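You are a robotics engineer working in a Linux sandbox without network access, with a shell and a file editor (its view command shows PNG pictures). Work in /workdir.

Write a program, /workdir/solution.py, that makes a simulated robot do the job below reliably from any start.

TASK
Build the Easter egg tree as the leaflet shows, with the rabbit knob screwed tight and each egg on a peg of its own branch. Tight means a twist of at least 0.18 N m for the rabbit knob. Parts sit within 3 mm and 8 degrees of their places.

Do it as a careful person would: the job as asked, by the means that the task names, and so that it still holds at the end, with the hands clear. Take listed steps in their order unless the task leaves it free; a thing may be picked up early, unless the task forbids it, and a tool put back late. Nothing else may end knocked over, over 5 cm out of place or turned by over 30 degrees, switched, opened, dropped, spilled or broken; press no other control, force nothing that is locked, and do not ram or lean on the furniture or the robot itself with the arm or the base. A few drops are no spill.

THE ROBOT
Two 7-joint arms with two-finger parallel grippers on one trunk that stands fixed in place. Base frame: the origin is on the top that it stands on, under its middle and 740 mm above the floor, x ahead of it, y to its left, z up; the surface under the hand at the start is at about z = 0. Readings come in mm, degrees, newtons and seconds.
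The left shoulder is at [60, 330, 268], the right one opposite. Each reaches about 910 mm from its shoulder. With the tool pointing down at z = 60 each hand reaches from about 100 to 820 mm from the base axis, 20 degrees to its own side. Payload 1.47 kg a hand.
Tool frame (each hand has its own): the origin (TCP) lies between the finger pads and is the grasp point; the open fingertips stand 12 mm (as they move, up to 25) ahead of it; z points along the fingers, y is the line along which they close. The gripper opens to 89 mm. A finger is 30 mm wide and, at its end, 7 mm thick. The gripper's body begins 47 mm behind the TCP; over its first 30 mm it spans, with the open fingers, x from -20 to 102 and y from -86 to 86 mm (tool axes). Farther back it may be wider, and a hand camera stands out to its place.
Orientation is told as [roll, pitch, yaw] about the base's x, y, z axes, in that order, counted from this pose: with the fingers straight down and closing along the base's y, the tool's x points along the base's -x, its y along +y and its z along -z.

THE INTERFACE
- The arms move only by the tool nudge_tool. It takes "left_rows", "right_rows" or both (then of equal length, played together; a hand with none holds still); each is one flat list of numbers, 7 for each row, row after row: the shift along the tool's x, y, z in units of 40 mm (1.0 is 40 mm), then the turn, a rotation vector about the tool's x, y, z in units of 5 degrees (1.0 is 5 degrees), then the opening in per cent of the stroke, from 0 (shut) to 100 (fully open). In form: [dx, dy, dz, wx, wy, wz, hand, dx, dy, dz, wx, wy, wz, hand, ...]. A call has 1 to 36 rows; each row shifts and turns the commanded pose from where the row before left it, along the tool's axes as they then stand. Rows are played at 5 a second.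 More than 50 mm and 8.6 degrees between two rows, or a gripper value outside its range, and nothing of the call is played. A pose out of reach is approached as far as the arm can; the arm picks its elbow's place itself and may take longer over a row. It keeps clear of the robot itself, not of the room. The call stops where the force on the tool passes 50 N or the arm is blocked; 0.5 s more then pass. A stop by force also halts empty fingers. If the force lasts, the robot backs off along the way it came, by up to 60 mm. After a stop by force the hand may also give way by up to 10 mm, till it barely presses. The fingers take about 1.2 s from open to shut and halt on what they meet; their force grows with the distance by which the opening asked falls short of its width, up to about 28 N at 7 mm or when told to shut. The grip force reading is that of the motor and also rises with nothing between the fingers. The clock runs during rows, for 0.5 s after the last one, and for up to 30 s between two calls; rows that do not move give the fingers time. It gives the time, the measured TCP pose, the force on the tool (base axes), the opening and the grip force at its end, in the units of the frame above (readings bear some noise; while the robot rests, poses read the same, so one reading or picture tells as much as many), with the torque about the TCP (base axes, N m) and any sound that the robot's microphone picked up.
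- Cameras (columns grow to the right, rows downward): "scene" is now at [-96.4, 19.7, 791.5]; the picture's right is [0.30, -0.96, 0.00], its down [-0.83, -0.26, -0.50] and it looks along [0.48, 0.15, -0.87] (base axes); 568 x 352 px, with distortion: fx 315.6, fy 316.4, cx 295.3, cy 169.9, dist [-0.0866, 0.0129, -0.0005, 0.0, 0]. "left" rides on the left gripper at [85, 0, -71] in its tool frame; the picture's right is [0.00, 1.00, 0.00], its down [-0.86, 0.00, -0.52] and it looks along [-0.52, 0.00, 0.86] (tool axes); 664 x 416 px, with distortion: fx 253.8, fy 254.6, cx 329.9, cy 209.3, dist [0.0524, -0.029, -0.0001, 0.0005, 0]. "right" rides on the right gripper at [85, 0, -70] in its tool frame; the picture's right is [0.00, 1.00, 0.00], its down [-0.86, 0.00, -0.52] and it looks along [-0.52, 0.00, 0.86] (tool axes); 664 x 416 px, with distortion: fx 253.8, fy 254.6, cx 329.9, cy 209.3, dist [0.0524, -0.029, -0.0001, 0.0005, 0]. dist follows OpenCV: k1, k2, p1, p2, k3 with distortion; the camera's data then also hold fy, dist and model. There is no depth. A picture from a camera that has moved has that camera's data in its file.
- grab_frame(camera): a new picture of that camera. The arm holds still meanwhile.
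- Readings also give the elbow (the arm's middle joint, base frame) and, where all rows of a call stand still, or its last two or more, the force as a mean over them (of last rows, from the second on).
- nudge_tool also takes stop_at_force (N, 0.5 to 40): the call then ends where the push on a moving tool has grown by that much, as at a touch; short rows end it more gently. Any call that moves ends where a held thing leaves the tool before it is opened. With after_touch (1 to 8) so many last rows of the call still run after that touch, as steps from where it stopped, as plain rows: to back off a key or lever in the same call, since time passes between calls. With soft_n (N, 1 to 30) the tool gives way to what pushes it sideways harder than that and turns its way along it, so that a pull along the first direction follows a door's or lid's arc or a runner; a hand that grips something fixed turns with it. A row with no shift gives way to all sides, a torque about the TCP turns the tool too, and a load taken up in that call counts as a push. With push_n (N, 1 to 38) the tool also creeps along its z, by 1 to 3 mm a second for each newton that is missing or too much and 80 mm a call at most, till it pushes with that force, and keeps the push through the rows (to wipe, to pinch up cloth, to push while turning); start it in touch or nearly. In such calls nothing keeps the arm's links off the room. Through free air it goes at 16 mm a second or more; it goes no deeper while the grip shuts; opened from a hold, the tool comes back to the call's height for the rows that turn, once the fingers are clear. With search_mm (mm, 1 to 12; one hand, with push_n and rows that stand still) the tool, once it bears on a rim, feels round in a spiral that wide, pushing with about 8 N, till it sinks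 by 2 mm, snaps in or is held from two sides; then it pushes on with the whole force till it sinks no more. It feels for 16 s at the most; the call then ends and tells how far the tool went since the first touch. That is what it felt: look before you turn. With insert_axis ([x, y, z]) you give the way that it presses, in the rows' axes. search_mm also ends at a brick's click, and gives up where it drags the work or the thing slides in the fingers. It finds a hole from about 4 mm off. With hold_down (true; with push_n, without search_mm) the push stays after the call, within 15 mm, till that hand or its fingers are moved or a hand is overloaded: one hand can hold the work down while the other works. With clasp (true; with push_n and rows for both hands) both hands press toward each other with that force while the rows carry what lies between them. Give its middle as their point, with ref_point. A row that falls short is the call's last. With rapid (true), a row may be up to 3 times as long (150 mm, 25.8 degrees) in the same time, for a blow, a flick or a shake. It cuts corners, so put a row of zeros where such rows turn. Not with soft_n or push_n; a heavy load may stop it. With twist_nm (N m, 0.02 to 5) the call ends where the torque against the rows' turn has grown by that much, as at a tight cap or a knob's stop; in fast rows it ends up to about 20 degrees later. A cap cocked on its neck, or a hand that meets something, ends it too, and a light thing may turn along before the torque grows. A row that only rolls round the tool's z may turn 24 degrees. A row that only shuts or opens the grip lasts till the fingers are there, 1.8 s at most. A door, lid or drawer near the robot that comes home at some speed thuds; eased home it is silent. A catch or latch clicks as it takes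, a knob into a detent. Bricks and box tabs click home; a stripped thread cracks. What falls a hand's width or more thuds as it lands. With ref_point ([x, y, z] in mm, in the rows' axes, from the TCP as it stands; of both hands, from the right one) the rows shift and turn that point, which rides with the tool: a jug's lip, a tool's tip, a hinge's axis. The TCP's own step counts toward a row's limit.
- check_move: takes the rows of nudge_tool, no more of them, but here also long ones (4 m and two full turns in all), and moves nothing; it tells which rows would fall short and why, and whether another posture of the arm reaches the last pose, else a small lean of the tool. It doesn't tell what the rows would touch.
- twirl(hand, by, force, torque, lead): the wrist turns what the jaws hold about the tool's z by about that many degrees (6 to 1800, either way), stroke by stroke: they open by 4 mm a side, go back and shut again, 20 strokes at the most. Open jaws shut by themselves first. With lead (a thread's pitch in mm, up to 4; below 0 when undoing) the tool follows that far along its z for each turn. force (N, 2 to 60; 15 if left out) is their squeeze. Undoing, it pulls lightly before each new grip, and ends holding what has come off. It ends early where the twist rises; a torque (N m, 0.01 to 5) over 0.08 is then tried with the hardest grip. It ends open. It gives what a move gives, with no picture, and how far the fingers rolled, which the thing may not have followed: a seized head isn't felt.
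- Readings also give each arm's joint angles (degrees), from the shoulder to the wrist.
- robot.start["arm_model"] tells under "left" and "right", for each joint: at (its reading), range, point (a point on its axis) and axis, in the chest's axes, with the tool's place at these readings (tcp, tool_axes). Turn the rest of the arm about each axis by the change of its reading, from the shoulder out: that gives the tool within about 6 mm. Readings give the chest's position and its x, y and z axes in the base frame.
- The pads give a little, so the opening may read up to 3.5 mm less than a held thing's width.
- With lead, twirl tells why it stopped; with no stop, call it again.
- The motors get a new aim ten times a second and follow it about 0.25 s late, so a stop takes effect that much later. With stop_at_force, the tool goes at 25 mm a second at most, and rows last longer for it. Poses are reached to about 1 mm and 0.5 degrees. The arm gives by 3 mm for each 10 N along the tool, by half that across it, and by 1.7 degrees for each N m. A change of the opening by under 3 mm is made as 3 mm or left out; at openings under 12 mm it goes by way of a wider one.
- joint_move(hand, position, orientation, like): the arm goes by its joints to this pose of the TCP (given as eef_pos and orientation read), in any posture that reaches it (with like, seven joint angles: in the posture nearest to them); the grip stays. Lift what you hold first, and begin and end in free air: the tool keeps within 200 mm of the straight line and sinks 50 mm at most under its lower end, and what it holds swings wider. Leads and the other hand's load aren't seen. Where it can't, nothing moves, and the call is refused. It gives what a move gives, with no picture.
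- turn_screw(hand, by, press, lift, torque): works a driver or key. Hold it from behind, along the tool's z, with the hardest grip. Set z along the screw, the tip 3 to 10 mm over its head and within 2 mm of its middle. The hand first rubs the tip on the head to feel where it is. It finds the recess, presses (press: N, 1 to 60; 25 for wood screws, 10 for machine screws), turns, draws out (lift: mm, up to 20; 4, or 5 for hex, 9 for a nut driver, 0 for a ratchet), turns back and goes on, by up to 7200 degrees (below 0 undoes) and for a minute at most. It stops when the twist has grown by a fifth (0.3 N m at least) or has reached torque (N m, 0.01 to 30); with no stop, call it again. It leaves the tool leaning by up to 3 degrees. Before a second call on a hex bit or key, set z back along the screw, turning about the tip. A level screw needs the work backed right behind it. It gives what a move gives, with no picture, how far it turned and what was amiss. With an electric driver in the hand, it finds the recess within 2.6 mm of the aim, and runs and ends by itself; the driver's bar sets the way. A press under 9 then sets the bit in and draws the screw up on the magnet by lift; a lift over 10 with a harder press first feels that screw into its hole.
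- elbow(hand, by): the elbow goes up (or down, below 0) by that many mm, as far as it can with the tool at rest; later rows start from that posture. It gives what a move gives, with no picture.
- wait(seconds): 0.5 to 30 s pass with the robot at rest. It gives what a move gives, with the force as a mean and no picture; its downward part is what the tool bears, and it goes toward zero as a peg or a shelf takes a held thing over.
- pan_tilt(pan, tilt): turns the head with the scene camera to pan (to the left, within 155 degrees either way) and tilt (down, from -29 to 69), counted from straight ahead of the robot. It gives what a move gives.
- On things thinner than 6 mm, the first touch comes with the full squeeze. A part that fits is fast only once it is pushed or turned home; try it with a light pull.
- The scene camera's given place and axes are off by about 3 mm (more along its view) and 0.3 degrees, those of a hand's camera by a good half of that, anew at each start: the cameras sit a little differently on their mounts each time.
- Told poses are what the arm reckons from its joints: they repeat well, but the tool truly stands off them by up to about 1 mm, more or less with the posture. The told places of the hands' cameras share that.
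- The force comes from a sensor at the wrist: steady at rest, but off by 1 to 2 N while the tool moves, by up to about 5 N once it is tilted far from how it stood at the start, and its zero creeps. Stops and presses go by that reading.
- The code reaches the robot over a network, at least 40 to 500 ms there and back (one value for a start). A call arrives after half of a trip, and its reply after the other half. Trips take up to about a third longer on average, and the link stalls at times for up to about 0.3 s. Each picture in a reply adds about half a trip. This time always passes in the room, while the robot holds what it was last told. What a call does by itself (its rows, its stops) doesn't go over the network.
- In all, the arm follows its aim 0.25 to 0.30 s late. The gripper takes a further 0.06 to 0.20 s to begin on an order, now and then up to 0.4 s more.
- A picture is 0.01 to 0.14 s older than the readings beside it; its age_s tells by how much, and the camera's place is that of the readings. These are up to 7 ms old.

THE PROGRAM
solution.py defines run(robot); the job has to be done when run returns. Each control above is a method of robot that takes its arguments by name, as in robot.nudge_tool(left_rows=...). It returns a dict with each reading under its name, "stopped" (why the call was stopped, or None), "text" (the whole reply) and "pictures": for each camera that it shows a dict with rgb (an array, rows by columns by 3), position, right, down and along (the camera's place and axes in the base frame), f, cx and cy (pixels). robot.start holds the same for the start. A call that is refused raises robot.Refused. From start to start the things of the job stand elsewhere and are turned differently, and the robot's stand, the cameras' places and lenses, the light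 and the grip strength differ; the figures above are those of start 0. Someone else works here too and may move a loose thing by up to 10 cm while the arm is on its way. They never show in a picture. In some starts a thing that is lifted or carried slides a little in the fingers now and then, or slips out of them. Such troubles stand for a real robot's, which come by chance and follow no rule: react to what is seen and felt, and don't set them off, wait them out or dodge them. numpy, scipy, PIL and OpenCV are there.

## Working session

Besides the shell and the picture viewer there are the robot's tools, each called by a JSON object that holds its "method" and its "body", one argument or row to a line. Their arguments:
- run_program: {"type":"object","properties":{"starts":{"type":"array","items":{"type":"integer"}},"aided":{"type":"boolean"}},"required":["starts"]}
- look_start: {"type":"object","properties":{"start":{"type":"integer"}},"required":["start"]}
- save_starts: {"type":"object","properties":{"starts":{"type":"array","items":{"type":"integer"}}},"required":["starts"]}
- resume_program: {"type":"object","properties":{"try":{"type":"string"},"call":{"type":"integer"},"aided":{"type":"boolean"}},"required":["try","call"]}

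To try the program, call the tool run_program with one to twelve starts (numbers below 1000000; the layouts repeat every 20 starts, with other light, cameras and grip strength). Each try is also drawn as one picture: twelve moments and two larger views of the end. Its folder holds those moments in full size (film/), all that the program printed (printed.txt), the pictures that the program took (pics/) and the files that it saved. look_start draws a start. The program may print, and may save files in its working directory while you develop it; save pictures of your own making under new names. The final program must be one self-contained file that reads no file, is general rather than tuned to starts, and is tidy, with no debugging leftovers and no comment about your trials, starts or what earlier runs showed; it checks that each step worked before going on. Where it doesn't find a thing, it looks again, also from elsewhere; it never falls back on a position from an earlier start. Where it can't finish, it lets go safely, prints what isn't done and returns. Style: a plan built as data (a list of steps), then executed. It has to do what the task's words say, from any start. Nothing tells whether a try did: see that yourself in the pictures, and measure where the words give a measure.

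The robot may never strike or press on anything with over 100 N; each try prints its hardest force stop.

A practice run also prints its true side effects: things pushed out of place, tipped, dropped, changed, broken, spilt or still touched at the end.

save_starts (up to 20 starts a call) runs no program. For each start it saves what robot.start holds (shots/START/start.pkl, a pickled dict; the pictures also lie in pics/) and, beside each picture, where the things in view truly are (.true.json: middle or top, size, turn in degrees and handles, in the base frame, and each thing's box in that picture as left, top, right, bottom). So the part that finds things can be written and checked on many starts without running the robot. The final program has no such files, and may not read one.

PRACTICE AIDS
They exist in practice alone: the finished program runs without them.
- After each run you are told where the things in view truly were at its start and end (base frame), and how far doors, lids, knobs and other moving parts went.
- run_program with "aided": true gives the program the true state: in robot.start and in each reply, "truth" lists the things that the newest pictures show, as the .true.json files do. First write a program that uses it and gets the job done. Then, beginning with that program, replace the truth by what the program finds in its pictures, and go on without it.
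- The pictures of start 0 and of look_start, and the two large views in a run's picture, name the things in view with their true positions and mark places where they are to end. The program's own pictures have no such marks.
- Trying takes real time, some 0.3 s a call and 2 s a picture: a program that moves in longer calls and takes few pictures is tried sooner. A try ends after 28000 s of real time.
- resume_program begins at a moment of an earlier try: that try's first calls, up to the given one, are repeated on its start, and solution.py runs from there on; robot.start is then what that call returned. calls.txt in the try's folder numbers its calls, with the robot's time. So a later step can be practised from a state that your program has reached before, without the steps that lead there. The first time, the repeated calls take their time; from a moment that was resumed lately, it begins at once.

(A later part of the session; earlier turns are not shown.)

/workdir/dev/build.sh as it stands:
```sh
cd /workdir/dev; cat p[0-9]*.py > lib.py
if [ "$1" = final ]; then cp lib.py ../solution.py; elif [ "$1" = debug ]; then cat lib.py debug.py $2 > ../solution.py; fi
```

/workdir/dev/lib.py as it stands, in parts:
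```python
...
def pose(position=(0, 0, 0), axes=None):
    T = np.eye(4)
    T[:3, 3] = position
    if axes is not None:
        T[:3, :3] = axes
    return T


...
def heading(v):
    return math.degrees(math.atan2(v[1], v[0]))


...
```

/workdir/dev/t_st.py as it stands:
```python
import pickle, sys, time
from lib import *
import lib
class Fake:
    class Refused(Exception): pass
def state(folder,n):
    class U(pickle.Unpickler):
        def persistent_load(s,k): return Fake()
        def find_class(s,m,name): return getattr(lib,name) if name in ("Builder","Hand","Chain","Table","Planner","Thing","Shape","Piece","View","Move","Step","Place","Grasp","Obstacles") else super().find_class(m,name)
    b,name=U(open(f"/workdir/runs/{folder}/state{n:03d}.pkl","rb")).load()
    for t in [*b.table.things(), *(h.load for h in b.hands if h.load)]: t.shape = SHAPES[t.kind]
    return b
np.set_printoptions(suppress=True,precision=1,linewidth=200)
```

```bash
cd /workdir/dev; cat p4_hand.py p1_geom.py; cat pv.py
```

```text
# ---------------------------------------------------------------- the gripper

FULL_OPENING = 88.8
CAMERA_PLACE = (85.0, 0.0, -71.0)


def fingertip(opening):
    """How far the fingertips stand ahead of the TCP; they swing on 55 mm links."""
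    return 12 + 55 * (math.sqrt(1 - (0.645 - (FULL_OPENING - opening) / 110) ** 2) - 0.764)


def finger_boxes(opening, margin=0.0):
    """Fingers and their links, in the tool's frame."""
    half, tip = opening / 2, fingertip(opening)
    spans = [((-15, half, tip - 40), (15, half + 7, tip)), ((-12, half, tip - 42), (12, half + 12.5, tip - 8)),
             ((-13, min(half - 3, 14), -50), (13, half + 16, tip - 36 - 0.09 * opening)),
             ((-8, half, -62 - 0.25 * opening), (8, min(half + 50, 87), tip - 50 - 0.05 * opening))]
    boxes = [box(np.multiply(low, (1, side, 1)), np.multiply(high, (1, side, 1)))
             for low, high in spans for side in (-1, 1)]
    return [(middle, half_size + margin) for middle, half_size in boxes]


BODY_BOXES = [box((-21, -52, -62), (21, 52, -47)), box((-26, -52, -90), (26, 52, -62)),
              box((-38, -50, -190), (38, 50, -90)), box((-57, -16, -113), (-30, 16, -79))]
CAMERA_BOXES = [(pose((93, 0, -82), turn((0, -31, 0))), np.array([14.0, 15.0, 13.0])),
                (pose((60, 0, -104), turn((0, -31, 0))), np.array([30.0, 6.0, 6.0]))]
HAND_BALLS = np.array([(0, 0, -15, 75), (0, 0, -100, 75), (85, 0, -85, 50)])

# Straight edges of the fully open finger that stand out against the room, as the hand's camera sees them.
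FINGER_EDGES = [((-13.94, 44.4, -12.1), (-13.94, 44.4, 8.9)), ((-12.2, 44.4, 10.43), (10.8, 44.4, 10.43)),
                ((15.42, 52.02, 10.4), (15.42, 52.02, 4.9)), ((15.42, 46.7, 10.43), (15.42, 50.0, 10.43)),
                ((15.42, 52.75, -2.1), (15.42, 52.75, -20.1))]


def match_fingers(view, T, opening, reach):
    """The dark-to-light steps near the edges of the open fingers, with the tool at pose T."""
    points, normals = [], []
    for side, (a, b) in itertools.product((-1, 1), FINGER_EDGES):
        line = (np.linspace(a, b, 4 + int(math.dist(a, b) / 2)) + (0, (opening - FULL_OPENING) / 2, 0)) * (1, side, 1)
        ends = view.project(apply(T, [line[0], line[-1], (0, 47 * side, 2)]))
        normal = unit(ends[1] - ends[0])[::-1] * (1, -1)
        points.append(line)
        normals.append(np.tile(normal * np.sign(normal @ (ends[0] - ends[2])), (len(line), 1)))
    points, normals = np.concatenate(points), np.concatenate(normals)
    pixels = view.project(apply(T, points))
    if reach > 3:
        pads = view.project(apply(T, [(x, y, 0) for x in (-6, 0, 6) for y in (-44, 44)]))
        dark = np.clip((np.median(view.sample(view.light, pads)) + 0.75 - view.light) / 0.6, 0, 1)
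        offsets, weights = colour_edges(view, pixels, normals, dark, reach, 9)
    else:
        offsets, weights = sharp_edges(view, pixels, normals, reach)
    return Match(points, pixels + offsets[:, None] * normals, normals, weights, reach)


def calibrate(view, tool, opening):
    """The true pose of a hand's camera in the tool's frame, found from the open fingers.

    The told place is least sure along the line of sight, so the search begins at several places.
    """
    own, told = view.seen_from(view.camera), inverse(view.camera) @ tool
    sigma, pivot = np.array([1.3, 1.3, 3.0, 0.12, 0.12, 0.12]), inverse(told)[:3, 3]
    fits = [Fit(shifted(told, by), 0.0, 0) for by in itertools.product((0, 3, -3), (0, 3, -3), (0, 4, -4, 8, -8))]
    for reach in (6, 4, 2.5, 1.5, 1.5):
        fits = [settle(own, T, told, [match_fingers(own, T, opening, reach)], sigma, pivot) for T, _, _ in fits]
    return inverse(max(fits, key=lambda found: found.support).pose)


# ---------------------------------------------------------------- geometry

Y, Z = np.eye(3)[1:]
DOWN = np.diag([-1.0, 1.0, -1.0])


def pose(position=(0, 0, 0), axes=None):
    T = np.eye(4)
    T[:3, 3] = position
    if axes is not None:
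        T[:3, :3] = axes
    return T


def turn(vector):
    """The rotation matrix of a rotation vector in degrees."""
    return Rotation.from_rotvec(np.asarray(vector, float), degrees=True).as_matrix()


def nearest_rotation(matrix):
    u, _, vt = np.linalg.svd(np.asarray(matrix, float))
    return u @ vt


def turn_between(a, b):
    """The rotation vector, in base axes, that takes the axes of pose a to those of pose b."""
    return Rotation.from_matrix(b[:3, :3] @ a[:3, :3].T).as_rotvec(degrees=True)


def separation(a, b):
    """How far apart two poses are, a degree counting as a millimetre."""
    return float(np.linalg.norm(np.r_[a[:3, 3] - b[:3, 3], turn_between(a, b)]))


def shifted(T, by):
    return pose(T[:3, 3] + by, T[:3, :3])


def inverse(T):
    return pose(-T[:3, :3].T @ T[:3, 3], T[:3, :3].T)


def apply(T, points):
    return np.asarray(points, float) @ T[:3, :3].T + T[:3, 3]


def unit(v):
    return v / np.maximum(np.linalg.norm(v, axis=-1, keepdims=True), 1e-9)


def angle(a, b):
    return math.degrees(math.acos(np.clip(unit(a) @ unit(b), -1, 1)))


def heading(v):
    return math.degrees(math.atan2(v[1], v[0]))


def wrapped(degrees):
    return (degrees + 180) % 360 - 180


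def spun(degrees, position=(0, 0, 0)):
    return pose(position, turn((0, 0, degrees)))


def flat_distance(a, b):
    return float(np.linalg.norm(a[:2, 3] - b[:2, 3]))


def lathe(profile, at=(0, 0)):
    """Points on a body of revolution, from (radius, height) pairs."""
    a = np.linspace(0, 2 * math.pi, 48, endpoint=False)
    return np.concatenate([np.c_[at[0] + r * np.cos(a), at[1] + r * np.sin(a), np.full(48, z)]
                           for r, z in profile])


def slab(half_x, half_y, heights, corner=0.0):
    """Points on the rims of a rectangular slab with rounded corners."""
    a = np.radians(np.linspace(0, 90, 5))
    quarter = np.r_[np.c_[half_x - corner + corner * np.cos(a), half_y - corner + corner * np.sin(a)],
                    [(x, half_y) for x in np.arange(0, half_x - corner, 12)],
                    [(half_x, y) for y in np.arange(0, half_y - corner, 12)]]
    rim = np.concatenate([quarter * s for s in ((1, 1), (-1, 1), (-1, -1), (1, -1))])
    return np.concatenate([np.c_[rim, np.full(len(rim), z)] for z in heights])


def box(low, high):
    """A box as (pose of its middle, half sizes)."""
    low, high = np.asarray(low, float), np.asarray(high, float)
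    return pose((low + high) / 2), np.abs(high - low) / 2


def moved_boxes(T, boxes):
    return [(T @ middle, half) for middle, half in boxes]


def moved_balls(T, balls):
    return np.c_[apply(T, balls[:, :3]), balls[:, 3]]


def corners(boxes):
    signs = np.array(list(itertools.product((-1, 1), repeat=3)))
    return np.array([apply(middle, signs * half) for middle, half in boxes])


def box_gaps(points, boxes):
    """The distance of each point from each box, below 0 inside it; the boxes make the first axis."""
    frames = np.array([middle for middle, _ in boxes], np.float32)
    halves = np.array([half for _, half in boxes], np.float32)[:, None]
    beyond = np.abs((points.reshape(-1, 3).astype(np.float32) - frames[:, None, :3, 3]) @ frames[:, :3, :3]) - halves
    gaps = np.linalg.norm(np.maximum(beyond, 0), axis=-1) + np.minimum(beyond.max(-1), 0)
    return gaps.reshape(len(boxes), *points.shape[:-1])


"""view(run, n): the View that the program had at its call n, with the table it knew"""
from t_st import *
import glob, json, re
from PIL import Image
def pic(path):
    d=json.load(open(path[:-4]+'.json'));d['rgb']=np.array(Image.open(path).convert('RGB'));return d
def pictures(run):
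    d=sorted(glob.glob('/workdir/runs/'+run+'*'),key=len)[0]
    ns=[int(m[1]) for m in re.finditer(r'#(\d+) picture',open(d+'/log.txt').read())]
    ps=[p for p in sorted(glob.glob(d+'/pics/*.png'),key=lambda p:int(p.split('/')[-1].split('_')[0])) if not p.split('/')[-1].startswith('000')]
    return d,dict(zip(ns,ps))
def view(run,n):
    d,ps=pictures(run);s=pickle.load(open(f'{d}/v{n:03d}.pkl','rb'));v=View(pic(ps[n]))
    v.camera,v.screens,v.table_tone=s['camera'],s['screens'],s['tone']
    tb=Table(s['leaflet']);t=s['table']
    if t['foot']: tb.foot=Thing('foot',*t['foot'])
    tb.built={Place(*p):Thing(p[0],T) for p,T in t['built']};tb.loose=[Thing(*x) for x in t['loose']];tb.ghosts=[Thing(*x) for x in t['ghosts']]
    return v,tb,s
COL={'table':(90,60,40),'white':(255,255,255),'wood':(255,150,0),'green':(0,200,0),'pink':(255,100,160),'blue':(0,120,255),'yellow':(255,255,0),'purple':(160,0,255)}
def tones(v): return sum(v.tone(k)[...,None]*np.array(c) for k,c in COL.items()).clip(0,255).astype(np.uint8)
def show(run,*ns):
    rows=[]
    for n in ns:
        v,tb,s=view(run,n);a=np.hstack([(255*(v.rgb/255)**.8).astype(np.uint8),tones(v)]);rows.append(np.pad(a,((0,0),(0,1328-a.shape[1]),(0,0))));print(n,s['side'],v.table_tone*100)
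    Image.fromarray(np.vstack(rows)).save('/workdir/pics/z.png')
if __name__=='__main__': show(sys.argv[1],*map(int,sys.argv[2:]))
```

View /workdir/runs/038_start96/film.png

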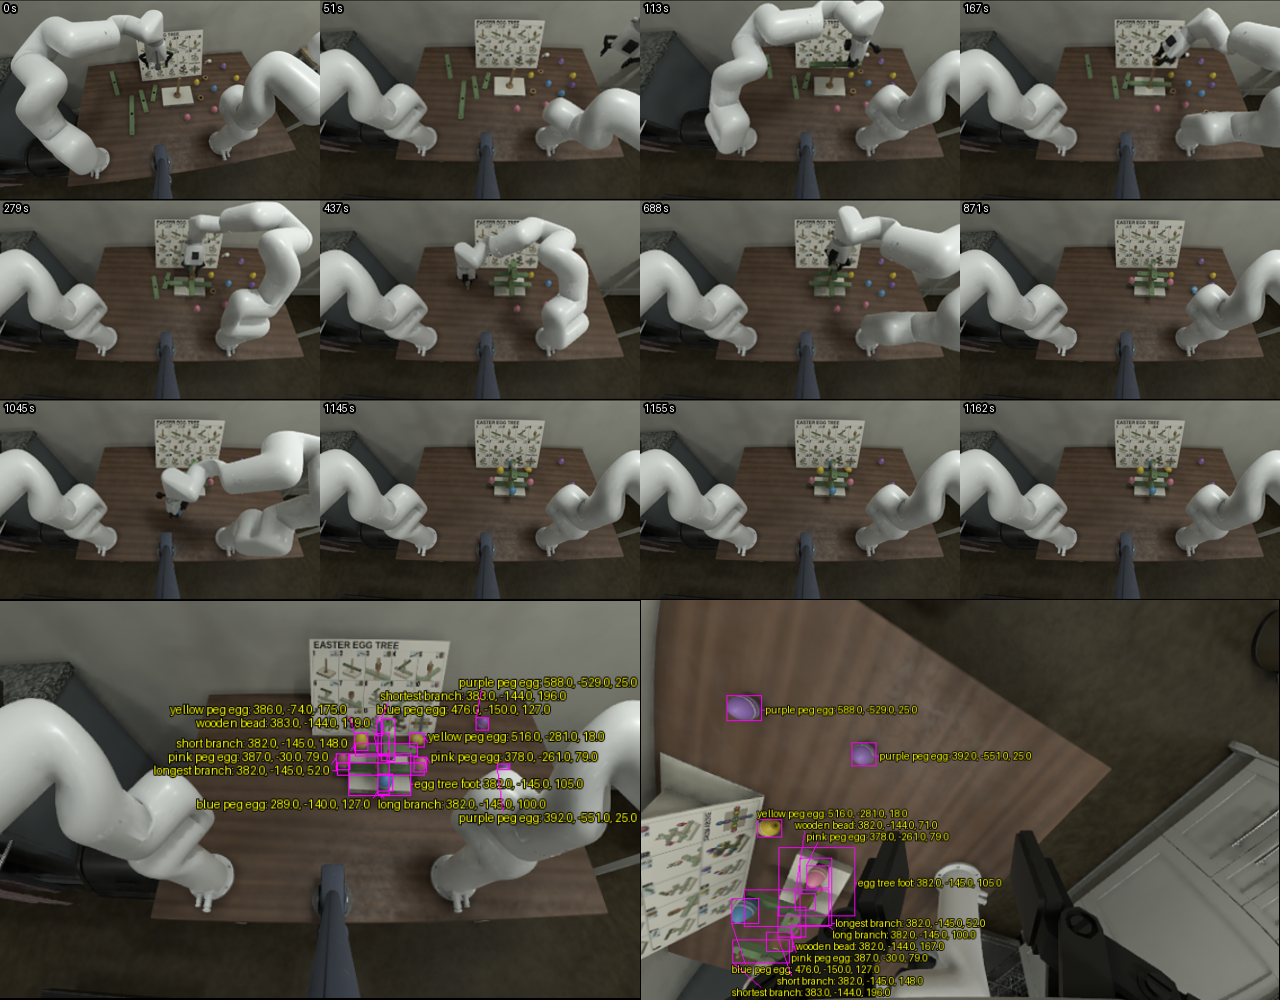

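```bash
cd /workdir/dev; grep -n "slipped" ../runs/038_start96/log.txt | cut -c1-200; L=$(grep -n "slipped" ../runs/038_start96/log.txt | tail -1 | cut -d: -f1); sed -n "$((L-22)),$((L+40))p" ../runs/038_start96/log.txt | grep -v "lag" | cut -c1-260; cat > /tmp/a.py <<'E'
from t_st import *
b=state('038_start96',417)
tb=b.table
print(tb.leaflet, tb.foot.pose[:3,3], heading(tb.foot.pose[:3,0]))
for t in tb.loose: print(t.kind,t.middle,t.pose[:3,2],t.distance)
for p,t in tb.built.items(): print(p,t.middle)
E
PYTHONPATH=. timeout 100 python3 /tmp/a.py
```

```text
601:Setback in step 'put on blue egg': the blue egg slipped out of the right hand
820:Setback in step 'put on yellow egg': the yellow egg slipped out of the right hand
  #382 t=1075 nudge r n=2  p=[466.3, -293.3, 110.2] o=[-0.1, 0.1, -165.0] F=[0.1, 0.4, 0.2] M=[-0.08, -0.02, 0.0] w=88.4 q=[5, -1, 0, 140, 0, 42, -10] 
  #383 picture right
   seen yellow egg 467.3 -293.1
  #384 t=1078 nudge r n=4  p=[466.7, -293.2, 90.0] o=[-0.1, 0.0, -165.0] F=[0.1, 0.5, 0.5] M=[-0.08, -0.02, 0.0] w=53.5 q=[5, 2, 0, 140, 0, 38, -10] 
  #385 t=1081 nudge r n=12 {'stop_at_force': 5} p=[468.1, -293.4, 35.9] o=[-0.1, 0.0, -165.0] F=[-0.1, 0.6, 0.2] M=[-0.11, -0.05, 0.0] w=53.5 q=[5, 10, 0, 142, 0, 28, -10] 
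  #386 t=1083 nudge r n=2  p=[468.2, -293.5, 36.1] o=[0.2, 0.0, -165.0] F=[-0.1, 0.3, 0.4] M=[-0.06, -0.05, -0.01] w=37.2 q=[5, 10, 0, 142, 0, 28, -10] 
  #387 t=1084 nudge r n=5  p=[467.8, -293.6, 110.7] o=[0.1, -0.1, -165.0] F=[0.2, 0.1, 0.1] M=[-0.04, 0.0, -0.01] w=21.6 q=[5, -1, 0, 139, 0, 42, -10] stopped in row 5 (right hand): the held thing left the tool; the commanded pose is now the measured one
* #387 stopped in row 5 (right hand): the held thing left the tool; the commanded pose is now the measured one
Setback in step 'put on yellow egg': the right hand did not arrive: stopped in row 5 (right hand): the held thing left the tool; the commanded pose is now the measured one
 STATE 387 recover
  #388 picture right
   seen yellow egg 501.9 -274.0; purple egg 391.7 -550.1; yellow egg 464.7 -579.9
  #389 t=1092 nudge r n=28  p=[254.4, 40.9, 96.1] o=[0.2, 0.0, -105.0] F=[-0.1, 0.6, 0.5] M=[-0.1, -0.05, -0.01] w=0.0 q=[32, 3, 30, 138, -3, 39, -11] 
  #390 t=1094 nudge r n=2  p=[254.4, 40.8, 96.1] o=[0.2, 0.0, -105.0] F=[0.0, 0.4, 0.3] M=[-0.07, -0.03, -0.01] w=52.7 q=[32, 3, 30, 138, -3, 39, -11] 
Setback in step 'put on yellow egg': the yellow egg slipped out of the right hand
 STATE 390 recover
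  #391 picture right
 C #391 yellow egg none colour 0.00 contrast 0.00 share 0.00 dz 0.0
   seen 
  #392 t=1098 nudge r n=13  p=[253.9, 40.8, 359.7] o=[0.2, 0.1, -104.9] F=[0.0, 0.4, -0.1] M=[-0.07, -0.04, -0.01] w=52.7 q=[31, -13, 27, 108, 6, 84, -18] 
  #393 t=1101 joint r n=0  p=[275.1, -703.4, 390.2] o=[-0.1, -0.1, 119.9] F=[0.1, 0.4, 0.3] M=[-0.07, -0.02, -0.01] w=52.7 q=[-58, -8, -2, 99, 0, 89, 0] 
  #394 t=1102 pan_t r n=0 {'pan': 0, 'tilt': 62} p=[275.3, -703.3, 390.0] o=[0.0, 0.0, 120.1] F=[0.3, 0.4, 0.8] M=[-0.06, 0.0, -0.01] w=52.7 q=[-58, -8, -2, 99, 0, 89, 0] 
  #395 picture scene
   seen yellow egg 512.9 -277.4 lying; yellow egg 464.7 -579.9; purple egg 391.7 -550.1; purple egg 587.9 -529.3
 STATE 395 site_foot
Done: site foot
 STATE 395 make_room
Done: make room
 STATE 395 put_on
 PICK #395 t=1102 yellow egg [ 465. -580.   22.] right c=1.7 off=0 lean=-0 roll=77>80 J3=0 aside=60 to [385. -75. 186.]
  #396 t=1106 joint r n=0  p=[465.1, -580.2, 360.3] o=[0.0, -0.1, -135.0] F=[0.1, 0.3, 0.5] M=[-0.06, -0.03, -0.01] w=52.7 q=[-40, 0, 8, 95, 0, 85, -77] 
  #397 t=1109 nudge r n=12  p=[464.2, -579.7, 109.2] o=[-0.1, 0.1, -135.1] F=[0.3, 0.7, 0.2] M=[-0.12, 0.01, -0.01] w=52.7 q=[-38, 10, 6, 125, -1, 44, -76] 
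  #398 t=1111 nudge r n=2  p=[464.3, -579.6, 109.3] o=[-0.1, 0.1, -135.1] F=[0.2, 0.1, 0.1] M=[-0.02, -0.01, -0.01] w=88.8 q=[-38, 10, 6, 125, -1, 44, -76] 
  #399 picture right
   seen yellow egg 466.3 -579.4; purple egg 391.5 -550.0
  #400 t=1113 nudge r n=4  p=[465.9, -579.4, 89.4] o=[0.0, 0.1, -135.1] F=[0.1, 0.4, 0.2] M=[-0.07, -0.02, -0.01] w=52.7 q=[-38, 13, 6, 126, -2, 41, -75] 
  #401 t=1116 nudge r n=12 {'stop_at_force': 5} p=[466.2, -579.0, 35.4] o=[-0.1, 0.1, -135.1] F=[0.1, 0.4, 0.3] M=[-0.08, -0.04, -0.01] w=52.7 q=[-37, 20, 5, 127, -3, 33, -74] 
  #402 t=1118 nudge r n=2  p=[466.3, -579.0, 35.7] o=[-0.1, 0.1, -135.1] F=[0.0, 0.4, 0.7] M=[-0.07, -0.04, -0.01] w=37.6 q=[-37, 20, 5, 127, -3, 33, -74] 
  #403 t=1120 nudge r n=5  p=[466.3, -579.0, 109.6] o=[-0.1, 0.1, -135.1] F=[0.2, 0.4, 0.1] M=[-0.07, -0.01, -0.01] w=37.6 q=[-37, 11, 6, 125, -1, 45, -76] 
  #404 t=1127 nudge r n=31  p=[383.8, -75.6, 218.3] o=[0.0, 0.2, -62.3] F=[0.3, 0.5, 0.5] M=[-0.08, 0.01, -0.02] w=37.6 q=[-5, -14, 41, 130, 10, 61, -88] 
  #405 picture right
 R #405 foot s=1.00 n=88 k=1 moved [-0.9  0.4] 0.1
 R #405 short branch s=0.80 n=50 k=1 moved [0.5 0.4] -0.7
 L #405 load s=0.93 n=90 k=1 moved [-0.6 -0.1  0.4  0.1 -0.7  0. ] err None None
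  #406 t=1128 nudge r n=2  p=[383.8, -74.7, 214.4] o=[0.2, 0.6, -62.3] F=[0.2, 0.4, 0.6] M=[-0.07, 0.0, -0.01] w=37.6 q=[-5, -14, 41, 130, 11, 60, -88] 
  #407 t=1130 nudge r n=5 {'stop_at_force': 4} p=[385.4, -74.5, 201.8] o=[-0.2, 1.3, -62.3] F=[0.0, 0.6, 0.1] M=[-0.1, -0.04, -0.01] w=37.6 q=[-5, -12, 41, 131, 11, 59, -88] Traceback (most recent call last):
  File "/tmp/a.py", line 1, in <module>
    from t_st import *
  File "/workdir/dev/t_st.py", line 2, in <module>
    from lib import *
  File "/workdir/dev/lib.py", line 14, in <module>
    import cv2
ModuleNotFoundError: No module named 'cv2'
```

```bash
cd /workdir/dev; L=$(grep -n "Setback" ../runs/038_start143/log.txt | head -1 | cut -d: -f1); sed -n "$((L-16)),$((L+40))p" ../runs/038_start143/log.txt | grep -v "lag\|^\*" | cut -c1-420; echo; L=$(grep -n "Setback" ../runs/038_start98/log.txt | head -1 | cut -d: -f1); sed -n "$((L-22)),$((L+12))p" ../runs/038_start98/log.txt | grep -v "lag\|^\*" | cut -c1-260; cat pl.sh t_plan.py ed.py
```

```text
  #259 picture right
   seen blue egg 413.7 125.2; yellow egg 492.8 -56.3; purple egg 413.4 37.4
  #260 t=748 nudge r n=4  p=[415.7, 125.5, 89.0] o=[0.0, -10.3, -149.9] F=[-0.6, 0.3, 0.6] M=[-0.04, -0.09, 0.01] w=52.9 q=[50, 37, 1, 87, 3, 66, 19] 
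  #261 t=751 nudge r n=12 {'stop_at_force': 5} p=[415.8, 126.9, 35.5] o=[0.3, -9.9, -150.0] F=[-0.5, 0.3, 0.7] M=[-0.05, -0.09, 0.0] w=52.9 q=[50, 41, 1, 89, 3, 59, 19] 
  #262 t=753 nudge r n=2  p=[416.0, 126.2, 35.8] o=[0.3, -9.9, -150.0] F=[-0.4, 0.3, 0.9] M=[-0.06, -0.1, -0.01] w=37.5 q=[50, 41, 1, 89, 3, 59, 19] 
  #263 t=755 nudge r n=5  p=[416.0, 126.6, 109.9] o=[0.3, -9.9, -150.0] F=[-0.5, 0.4, 0.3] M=[-0.05, -0.08, -0.01] w=37.5 q=[50, 35, 2, 86, 2, 68, 20] 
  #264 t=761 nudge r n=36  p=[228.2, 142.6, 289.6] o=[-0.3, -10.1, -42.2] F=[0.0, 0.4, 0.8] M=[-0.02, 0.02, -0.02] w=37.5 q=[54, 9, 22, 96, -12, 81, -59] right hand out of reach, approached as far as the arm can: row 31 (row 31: the arm would meet the other arm; short by 5.0 mm and 3.0 degrees)
  #265 t=762 nudge r n=8  p=[228.6, 141.7, 274.7] o=[-0.3, -10.1, -42.3] F=[-0.3, 0.1, 1.0] M=[0.02, 0.0, -0.02] w=37.5 q=[54, 9, 22, 98, -12, 78, -59] right hand out of reach, approached as far as the arm can: row 1 (row 1: the arm would meet the other arm; short by 7.0 mm and 0.0 degrees)
Setback in step 'put on blue egg': the right hand did not arrive: out of reach
 STATE 265 recover
  #266 picture right
   seen blue egg 115.3 -184.1; yellow egg 370.6 -272.8; purple egg 120.8 -100.7
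  #267 t=764 nudge r n=28  p=[228.7, 142.5, 288.5] o=[-0.3, -10.0, -42.3] F=[-0.2, 0.2, 1.0] M=[0.0, -0.01, -0.02] w=37.5 q=[54, 9, 22, 96, -12, 81, -59] right hand out of reach, approached as far as the arm can: row 2 (row 2: the arm would meet the other arm; short by 8.0 mm and 0.0 degrees)
Setback in step 'put on blue egg': the right hand did not arrive: out of reach
 STATE 267 recover
  #268 picture right
   seen blue egg 115.3 -184.1; yellow egg 370.6 -272.8; purple egg 120.8 -100.7
  #269 t=766 nudge r n=28  p=[228.6, 142.4, 289.4] o=[-0.3, -10.0, -42.3] F=[-0.2, 0.2, 0.8] M=[0.01, 0.0, -0.02] w=37.5 q=[54, 9, 22, 96, -12, 81, -59] right hand out of reach, approached as far as the arm can: row 2 (row 2: the arm would meet the other arm; short by 15.0 mm and 0.0 degrees)
Setback in step 'put on blue egg': the right hand did not arrive: out of reach
 STATE 269 recover
  #270 picture right
   seen blue egg 115.3 -184.1; yellow egg 370.6 -272.8; purple egg 120.8 -100.7
  #271 t=768 nudge r n=28  p=[228.6, 142.3, 289.3] o=[-0.3, -10.0, -42.3] F=[-0.2, 0.2, 0.8] M=[0.02, -0.01, -0.01] w=37.5 q=[54, 9, 22, 96, -12, 81, -59] right hand out of reach, approached as far as the arm can: row 2 (row 2: the arm would meet the other arm; short by 15.0 mm and 0.0 degrees)
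Setback in step 'put on blue egg': the right hand did not arrive: out of reach
 STATE 271 recover
  #272 picture right
   seen blue egg 115.3 -184.1; yellow egg 370.6 -272.8; purple egg 120.8 -100.7
  #273 t=770 nudge r n=28  p=[228.6, 142.3, 289.3] o=[-0.3, -10.0, -42.3] F=[-0.2, 0.2, 0.8] M=[0.01, 0.0, -0.01] w=37.5 q=[54, 9, 22, 96, -12, 81, -59] right hand out of reach, approached as far as the arm can: row 2 (row 2: the arm would meet the other arm; short by 15.0 mm and 0.0 degrees)
Setback in step 'put on blue egg': the right hand did not arrive: out of reach
 STATE 273 recover
  #274 picture right
   seen blue egg 115.3 -184.1; yellow egg 370.6 -272.8; purple egg 120.8 -100.7
  #275 t=772 nudge r n=28  p=[228.6, 142.3, 289.3] o=[-0.3, -10.0, -42.3] F=[-0.1, 0.2, 0.7] M=[0.0, 0.01, -0.01] w=37.5 q=[54, 9, 22, 96, -12, 81, -59] right hand out of reach, approached as far as the arm can: row 2 (row 2: the arm would meet the other arm; short by 15.0 mm and 0.0 degrees)
Setback in step 'put on blue egg': the right hand did not arrive: out of reach
 STATE 275 recover
  #276 picture right
   seen blue egg 115.3 -184.1; yellow egg 370.6 -272.8; purple egg 120.8 -100.7
  #277 t=774 nudge r n=28  p=[228.6, 142.3, 289.3] o=[-0.3, -10.0, -42.3] F=[-0.2, 0.2, 0.7] M=[0.01, 0.0, -0.01] w=37.5 q=[54, 9, 22, 96, -12, 81, -59] right hand out of reach, approached as far as the arm can: row 2 (row 2: the arm would meet the other arm; short by 15.0 mm and 0.0 degrees)

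 C #47 bead none colour 0.90 contrast 0.90 share 0.22 dz 0.0
Done: put on bead
 STATE 47 put_on
 PICK #47 t=120 long branch [379. 200.   7.] left c=7.1 off=76 lean=-0 roll=2>47 J3=-0 aside=60 to [ 483. -123.  115.]
  #48 t=123 nudge r n=11  p=[410.8, -112.1, 359.9] o=[0.1, 0.1, -105.2] F=[-0.2, 0.4, 0.2] M=[-0.04, -0.04, 0.01] w=48.5 q=[33, -12, -1, 108, 0, 84, -43] 
  #49 t=126 joint r n=0  p=[274.1, -702.5, 390.4] o=[0.0, -0.2, 120.1] F=[0.1, 0.5, 0.1] M=[-0.06, 0.02, 0.01] w=48.5 q=[-59, -8, -1, 99, 0, 89, 0] 
  #50 t=128 joint l n=0  p=[450.3, 172.9, 359.4] o=[-0.3, -0.1, 159.6] F=[-0.5, -0.2, 0.3] M=[0.03, -0.08, 0.0] w=43.1 q=[22, -11, 0, 107, 0, 84, 2] 
  #51 t=131 nudge l n=13  p=[450.3, 173.6, 97.7] o=[0.3, 0.1, 159.7] F=[-0.3, -0.1, 0.3] M=[0.02, -0.06, 0.0] w=43.1 q=[21, 2, 1, 138, 0, 40, 1] 
  #52 t=133 nudge l n=2  p=[450.3, 173.6, 97.7] o=[0.3, 0.1, 159.7] F=[-0.4, -0.1, 0.2] M=[0.02, -0.07, 0.0] w=88.7 q=[21, 2, 1, 138, 0, 40, 1] 
  #53 picture left
   seen short branch 359.4 34.3; long branch 378.8 200.0; shortest branch 432.8 312.9
  #54 t=136 nudge l n=4  p=[450.5, 173.5, 77.5] o=[0.3, 0.1, 159.7] F=[-0.2, 0.1, 0.4] M=[-0.01, -0.05, 0.0] w=42.8 q=[21, 5, 1, 138, 0, 36, 1] 
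  #55 t=139 nudge l n=11 {'stop_at_force': 5} p=[450.7, 173.2, 27.6] o=[-0.2, -0.1, 159.8] F=[0.1, -0.1, 0.1] M=[0.02, 0.0, 0.0] w=42.8 q=[21, 13, 1, 139, -1, 28, 2] 
  #56 t=140 nudge l n=2  p=[450.6, 173.2, 27.6] o=[-0.2, -0.1, 159.7] F=[0.1, 0.0, 0.2] M=[0.01, 0.0, 0.0] w=0.0 q=[21, 13, 1, 139, -1, 28, 2] 
  #57 t=142 nudge l n=2  p=[450.7, 173.2, 27.6] o=[-0.2, -0.1, 159.7] F=[0.0, 0.0, 0.2] M=[0.0, -0.01, -0.01] w=42.4 q=[21, 13, 1, 139, -1, 28, 2] 
Setback in step 'put on long branch': the fingers did not close on the long branch
 STATE 57 recover
  #58 t=143 nudge l n=3  p=[450.2, 173.7, 58.1] o=[0.0, 0.0, 159.8] F=[-0.2, 0.3, 0.5] M=[0.0, -0.04, 0.0] w=42.4 q=[21, 8, 1, 139, 0, 33, 2] 
  #59 picture left
 C #59 long branch none colour 0.00 contrast 0.00 share 0.00 dz 0.0
   seen short branch 359.4 34.3; shortest branch 432.6 313.0
  #60 t=148 nudge l n=14  p=[450.6, 174.6, 360.1] o=[0.2, 0.0, 159.8] F=[0.3, -0.2, 0.2] M=[0.04, 0.03, -0.01] w=42.4 q=[20, -11, 2, 107, 0, 84, 1] 
  #61 t=150 joint l n=0  p=[275.1, 703.4, 390.0] o=[0.3, 0.0, -120.2] F=[-0.1, -0.1, 0.2] M=[0.02, -0.02, -0.01] w=42.4 q=[-58, -8, -2, 99, 0, 89, 0] 
  #62 t=151 pan_t r n=0 {'pan': 0, 'tilt': 62} p=[274.8, -702.6, 390.4] o=[-0.1, -0.2, 120.1] F=[0.2, 0.2, 0.1] M=[-0.01, 0.02, 0.01] w=48.5 q=[-59, -8, -1, 99, 0, 89, 0] 
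  #63 picture scene
   seen pink egg 453.4 -534.7; pink egg 338.6 -440.1; blue egg 360.4 -273.8; yellow egg 278.6 -279.1; yellow egg 343.6 -356.8; purple egg 178.3 -196.3; long branch 328.5 273.0; short branch 359.4 34.3; shortest branch 432.6 313.0; rabbit knob 441.5 -379.8 lyin
cd /workdir/dev; sh build.sh; export OMP_NUM_THREADS=1 OPENBLAS_NUM_THREADS=1
timeout 560 python3 t_plan.py 0 1 2 3 4 5 6 7 8 9 > plan_a.txt 2>&1 &
timeout 560 python3 t_plan.py 10 11 12 13 14 15 16 17 18 19 > plan_b.txt 2>&1; wait
cat plan_a.txt plan_b.txt | sed 's/rabbit //; s/ aside=60//; s/J3=-\?0 //; s/\.\]/]/g; s/\. / /g'
from t_det2 import *
class Fake:
    class Refused(Exception): pass
    def __init__(s,st): s.start=st
KNOB={}
def world(i):
    st=pickle.load(open(f'../shots/{i}/start.pkl','rb'));V=views_of(st)
    tb=Table(find_leaflet(V.values()))
    for v in V.values(): tb.observe(v)
    knob=[t for t in tb.loose if t.kind=='rabbit knob' and not t.upright]
    tb.loose=[];tb.foot=None
    for t in truth_of(i):
        k=kind_of(t['name']);T=spun(t['yaw'],(*t['centre'][:2],0))
        if k=='foot': tb.foot=Thing(k,T)
        elif k=='rabbit knob':
            if not knob: knob=[Thing(k,lying(SHAPES[k],(*t['centre'][:2],0),t['yaw']))]
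        else: tb.loose.append(Thing(k,T))
    if not knob: knob=[Thing('rabbit knob',lying(SHAPES['rabbit knob'],{15:(490,171,0),9:(215,-395,0)}.get(i,(300,0,0)),0))]
    tb.loose+=knob
    r=Fake(st);return tb,[Hand(r,'left'),Hand(r,'right')]
def desc(m): return f"{m.hand.side[0]} c={m.cost:.1f} off={m.grasp[0,3]:.0f} lean={lean_of(m.grasp):.0f} roll={m.hand.chain.polar(m.pick)[3]:.0f}>{m.hand.chain.polar(m.place)[3]:.0f} J3={m.posture[2]:.0f} aside={m.aside}"
def run(i,verbose=True,jitter=None):
    tb,hands=world(i);P=Planner(tb,hands);out=[];B=Builder.__new__(Builder);B.table,B.planner,B.plan,B.hands=tb,P,PLAN,hands;t0=time.time()
    if jitter: jitter(tb)
    m=P.foot_move()
    if m:
        T=m.place@inverse(m.grasp);out.append(f'  SHIFT foot {tb.foot.pose[:2,3].round()} {heading(tb.foot.pose[:3,0]):.0f} room {P.site_room(tb.foot.pose):.0f} -> {T[:2,3].round()} {heading(T[:3,0]):.0f} room {P.site_room(T):.0f} {desc(m)}');tb.move_tree(Thing('foot',T))
    for rep in range(6):
        t=time.time();m=next(filter(None,map(P.shift_move,P.in_the_way(B.open_places()))),None)
        if not m: break
        out.append(f'  SHIFT early {m.thing.kind} {m.thing.middle[:2].round()} -> {m.place[:2,3].round()} {desc(m)} {time.time()-t:.1f}s');m.thing.pose=m.place@inverse(m.grasp)
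    for place in [s.place for s in PLAN if s.place]:
        k,T,rise=place.kind,tb.target(place),tip_height(place)+HOVER
        for rep in range(4):
            t=time.time()
            c=[x for x in tb.loose if x.kind==k]
            if not c: out.append(f'{k}: none');break
            ms=[m for m in (P.best_move(x,fitting_grasps(k),[T],rise) for x in c if x.upright) if m]
            if ms:
                m=min(ms,key=lambda m:m.cost);tb.loose.remove(m.thing);out.append(f'{k}: {desc(m)} {time.time()-t:.1f}s'+' SLOW'*(time.time()-t>8));break
            m=next(filter(None,(P.shift_move(x,T,rise) for x in c)),None)
            if not m: out.append(f'{k}: FAIL {[x.middle.round() for x in c]} {time.time()-t:.1f}s');tb.loose.remove(c[0]);break
            out.append(f'  SHIFT {k} {m.thing.middle[:2].round()} -> {m.place[:2,3].round()} {desc(m)} {time.time()-t:.1f}s');m.thing.pose=m.place@inverse(m.grasp)
        tb.built[place]=Thing(k,T)
    print('start',i,round(time.time()-t0),'s');print('\n'.join(o for o in out if verbose or 'SHIFT' in o or 'FAIL' in o or 'none' in o or 'SLOW' in o or float(o.split('c=')[1].split()[0])>10),flush=True)
if __name__=='__main__':
    for i in map(int,[a for a in sys.argv[1:] if a!='-v'] or range(20)): run(i,'-v' in sys.argv)
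def sub(f,a,b,n=1):
    s=open(f).read(); assert s.count(a)>=1,(f,a); open(f,'w').write(s.replace(a,b) if n==0 else s.replace(a,b,n))
def between(f,a,b,new):
    s=open(f).read(); i=s.index(a); j=s.index(b,i) if b else len(s); open(f,'w').write(s[:i]+new+s[j:])
```

```bash
cd /workdir/dev; PYTHONPATH=.:$PYTHONPATH timeout 100 python3 /tmp/a.py; grep -h "^\* " ../runs/0[23]*/log.txt | sed 's/#[0-9]* //; s/[0-9][0-9.]*/N/g' | cut -c1-170 | sort | uniq -c | sort -rn | head -30; grep -c "meet the other arm\|would meet" ../runs/0[23]*/log.txt | grep -v ":0"
```

```text
[ 540. -140.    0.] [ 381.  -144.7    0. ] 87.96460089184619
purple egg [ 587.9 -529.3   22. ] [0. 0. 1.] 167.77539322555668
yellow egg [ 512.7 -277.4   19. ] [-0.2 -1.   0. ] 1314.001224973892
purple egg [ 391.5 -550.    22. ] [0. 0. 1.] 242.35061512745557
Place(kind='longest branch', height=40, turn=0, on=None, end=0) [ 380.7 -144.3   47. ]
Place(kind='bead', height=54, turn=0, on=None, end=0) [ 381.  -144.7   71. ]
Place(kind='long branch', height=88, turn=90, on=None, end=0) [ 382.  -146.8   95. ]
Place(kind='bead', height=102, turn=0, on=None, end=0) [ 381.  -144.7  119. ]
Place(kind='short branch', height=136, turn=0, on=None, end=0) [ 381.5 -144.3  143. ]
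Place(kind='bead', height=150, turn=0, on=None, end=0) [ 381.  -144.7  167. ]
Place(kind='shortest branch', height=184, turn=90, on=None, end=0) [ 380.8 -144.9  191. ]
Place(kind='rabbit knob', height=14.0, turn=0, on='shortest branch', end=0) [ 380.8 -144.9  212. ]
Place(kind='pink egg', height=14.0, turn=0, on='longest branch', end=1) [385.1 -29.9  76. ]
Place(kind='pink egg', height=14.0, turn=0, on='longest branch', end=-1) [ 376.3 -259.3   76. ]
Place(kind='blue egg', height=14.0, turn=0, on='long branch', end=1) [ 287.3 -142.3  124. ]
Place(kind='blue egg', height=14.0, turn=0, on='long branch', end=-1) [ 476. -149.  124.]
Place(kind='yellow egg', height=14.0, turn=0, on='short branch', end=1) [384.9 -74.4 172. ]
    945 * fingers rolled: N | strokes: N
    246 * stops so far: N
    236 * stops so far: N, the hardest at N N
     63 * fingers rolled: N | strokes: N | stopped: the twist at the wrist rose to the torque asked for
     33 * stopped in row N (left hand): the torque grew by the amount asked; the commanded pose is now the measured one
     30 * stopped in row N (right hand): the torque grew by the amount asked; the commanded pose is now the measured one
     30 * left hand out of reach, approached as far as the arm can: row N (row N: the arm is stretched; short by N mm and N degrees)
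     26 * right hand out of reach, approached as far as the arm can: row N (row N: the arm would meet the other arm; short by N mm and N degrees)
     15 * stops so far: N | fingers rolled: N | strokes: N
     10 * stopped in row N (left hand): the held thing left the tool; the commanded pose is now the measured one
      8 * left hand out of reach, approached as far as the arm can: row N (row N: the arm would meet the other arm; short by N mm and N degrees)
      7 * right hand out of reach, approached as far as the arm can: row N (row N: the arm is stretched; short by N mm and N degrees)
      7 * heard: thud
      6 * stopped in row N (right hand): the held thing left the tool; the commanded pose is now the measured one
      3 * stops so far: N, the hardest at N N | stopped in row N (right hand): the force on the tool passed its limit at N N (the readings are from after the stop); the commanded
      3 * left hand out of reach, approached as far as the arm can: row N (row N: the arm would meet the robot's body; short by N mm and N degrees)
      2 * stops so far: N | stopped in row N (left hand): the arm was blocked (arm near the robot's body); the commanded pose is now the measured one
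      2 * right hand out of reach, approached as far as the arm can: row N (row N: the arm would meet the robot's body; short by N mm and N degrees) | stops so far: N
      2 * right hand out of reach, approached as far as the arm can: row N (row N: the arm would meet the robot's body; short by N mm and N degrees)
      1 * stops so far: N | stopped in row N (right hand): the torque grew by the amount asked; the commanded pose is now the measured one
      1 * stops so far: N | fingers rolled: N | strokes: N | stopped: the twist at the wrist rose to the torque asked for
      1 * heard: thud, thud | stopped in row N (left hand): the held thing left the tool; the commanded pose is now the measured one
      1 * heard: thud, thud
      1 * heard: thud | stops so far: N, the hardest at N N
      1 * heard: thud | stopped in row N (left hand): the held thing left the tool; the commanded pose is now the measured one
../runs/021_start22/log.txt:18
../runs/023_start29/log.txt:4
../runs/026_start36/log.txt:8
../runs/027_start49/log.txt:6
../runs/027_start51/log.txt:4
../runs/031_start69/log.txt:4
../runs/031_start71/log.txt:6
../runs/033_start76/log.txt:8
../runs/038_start143/log.txt:24
```

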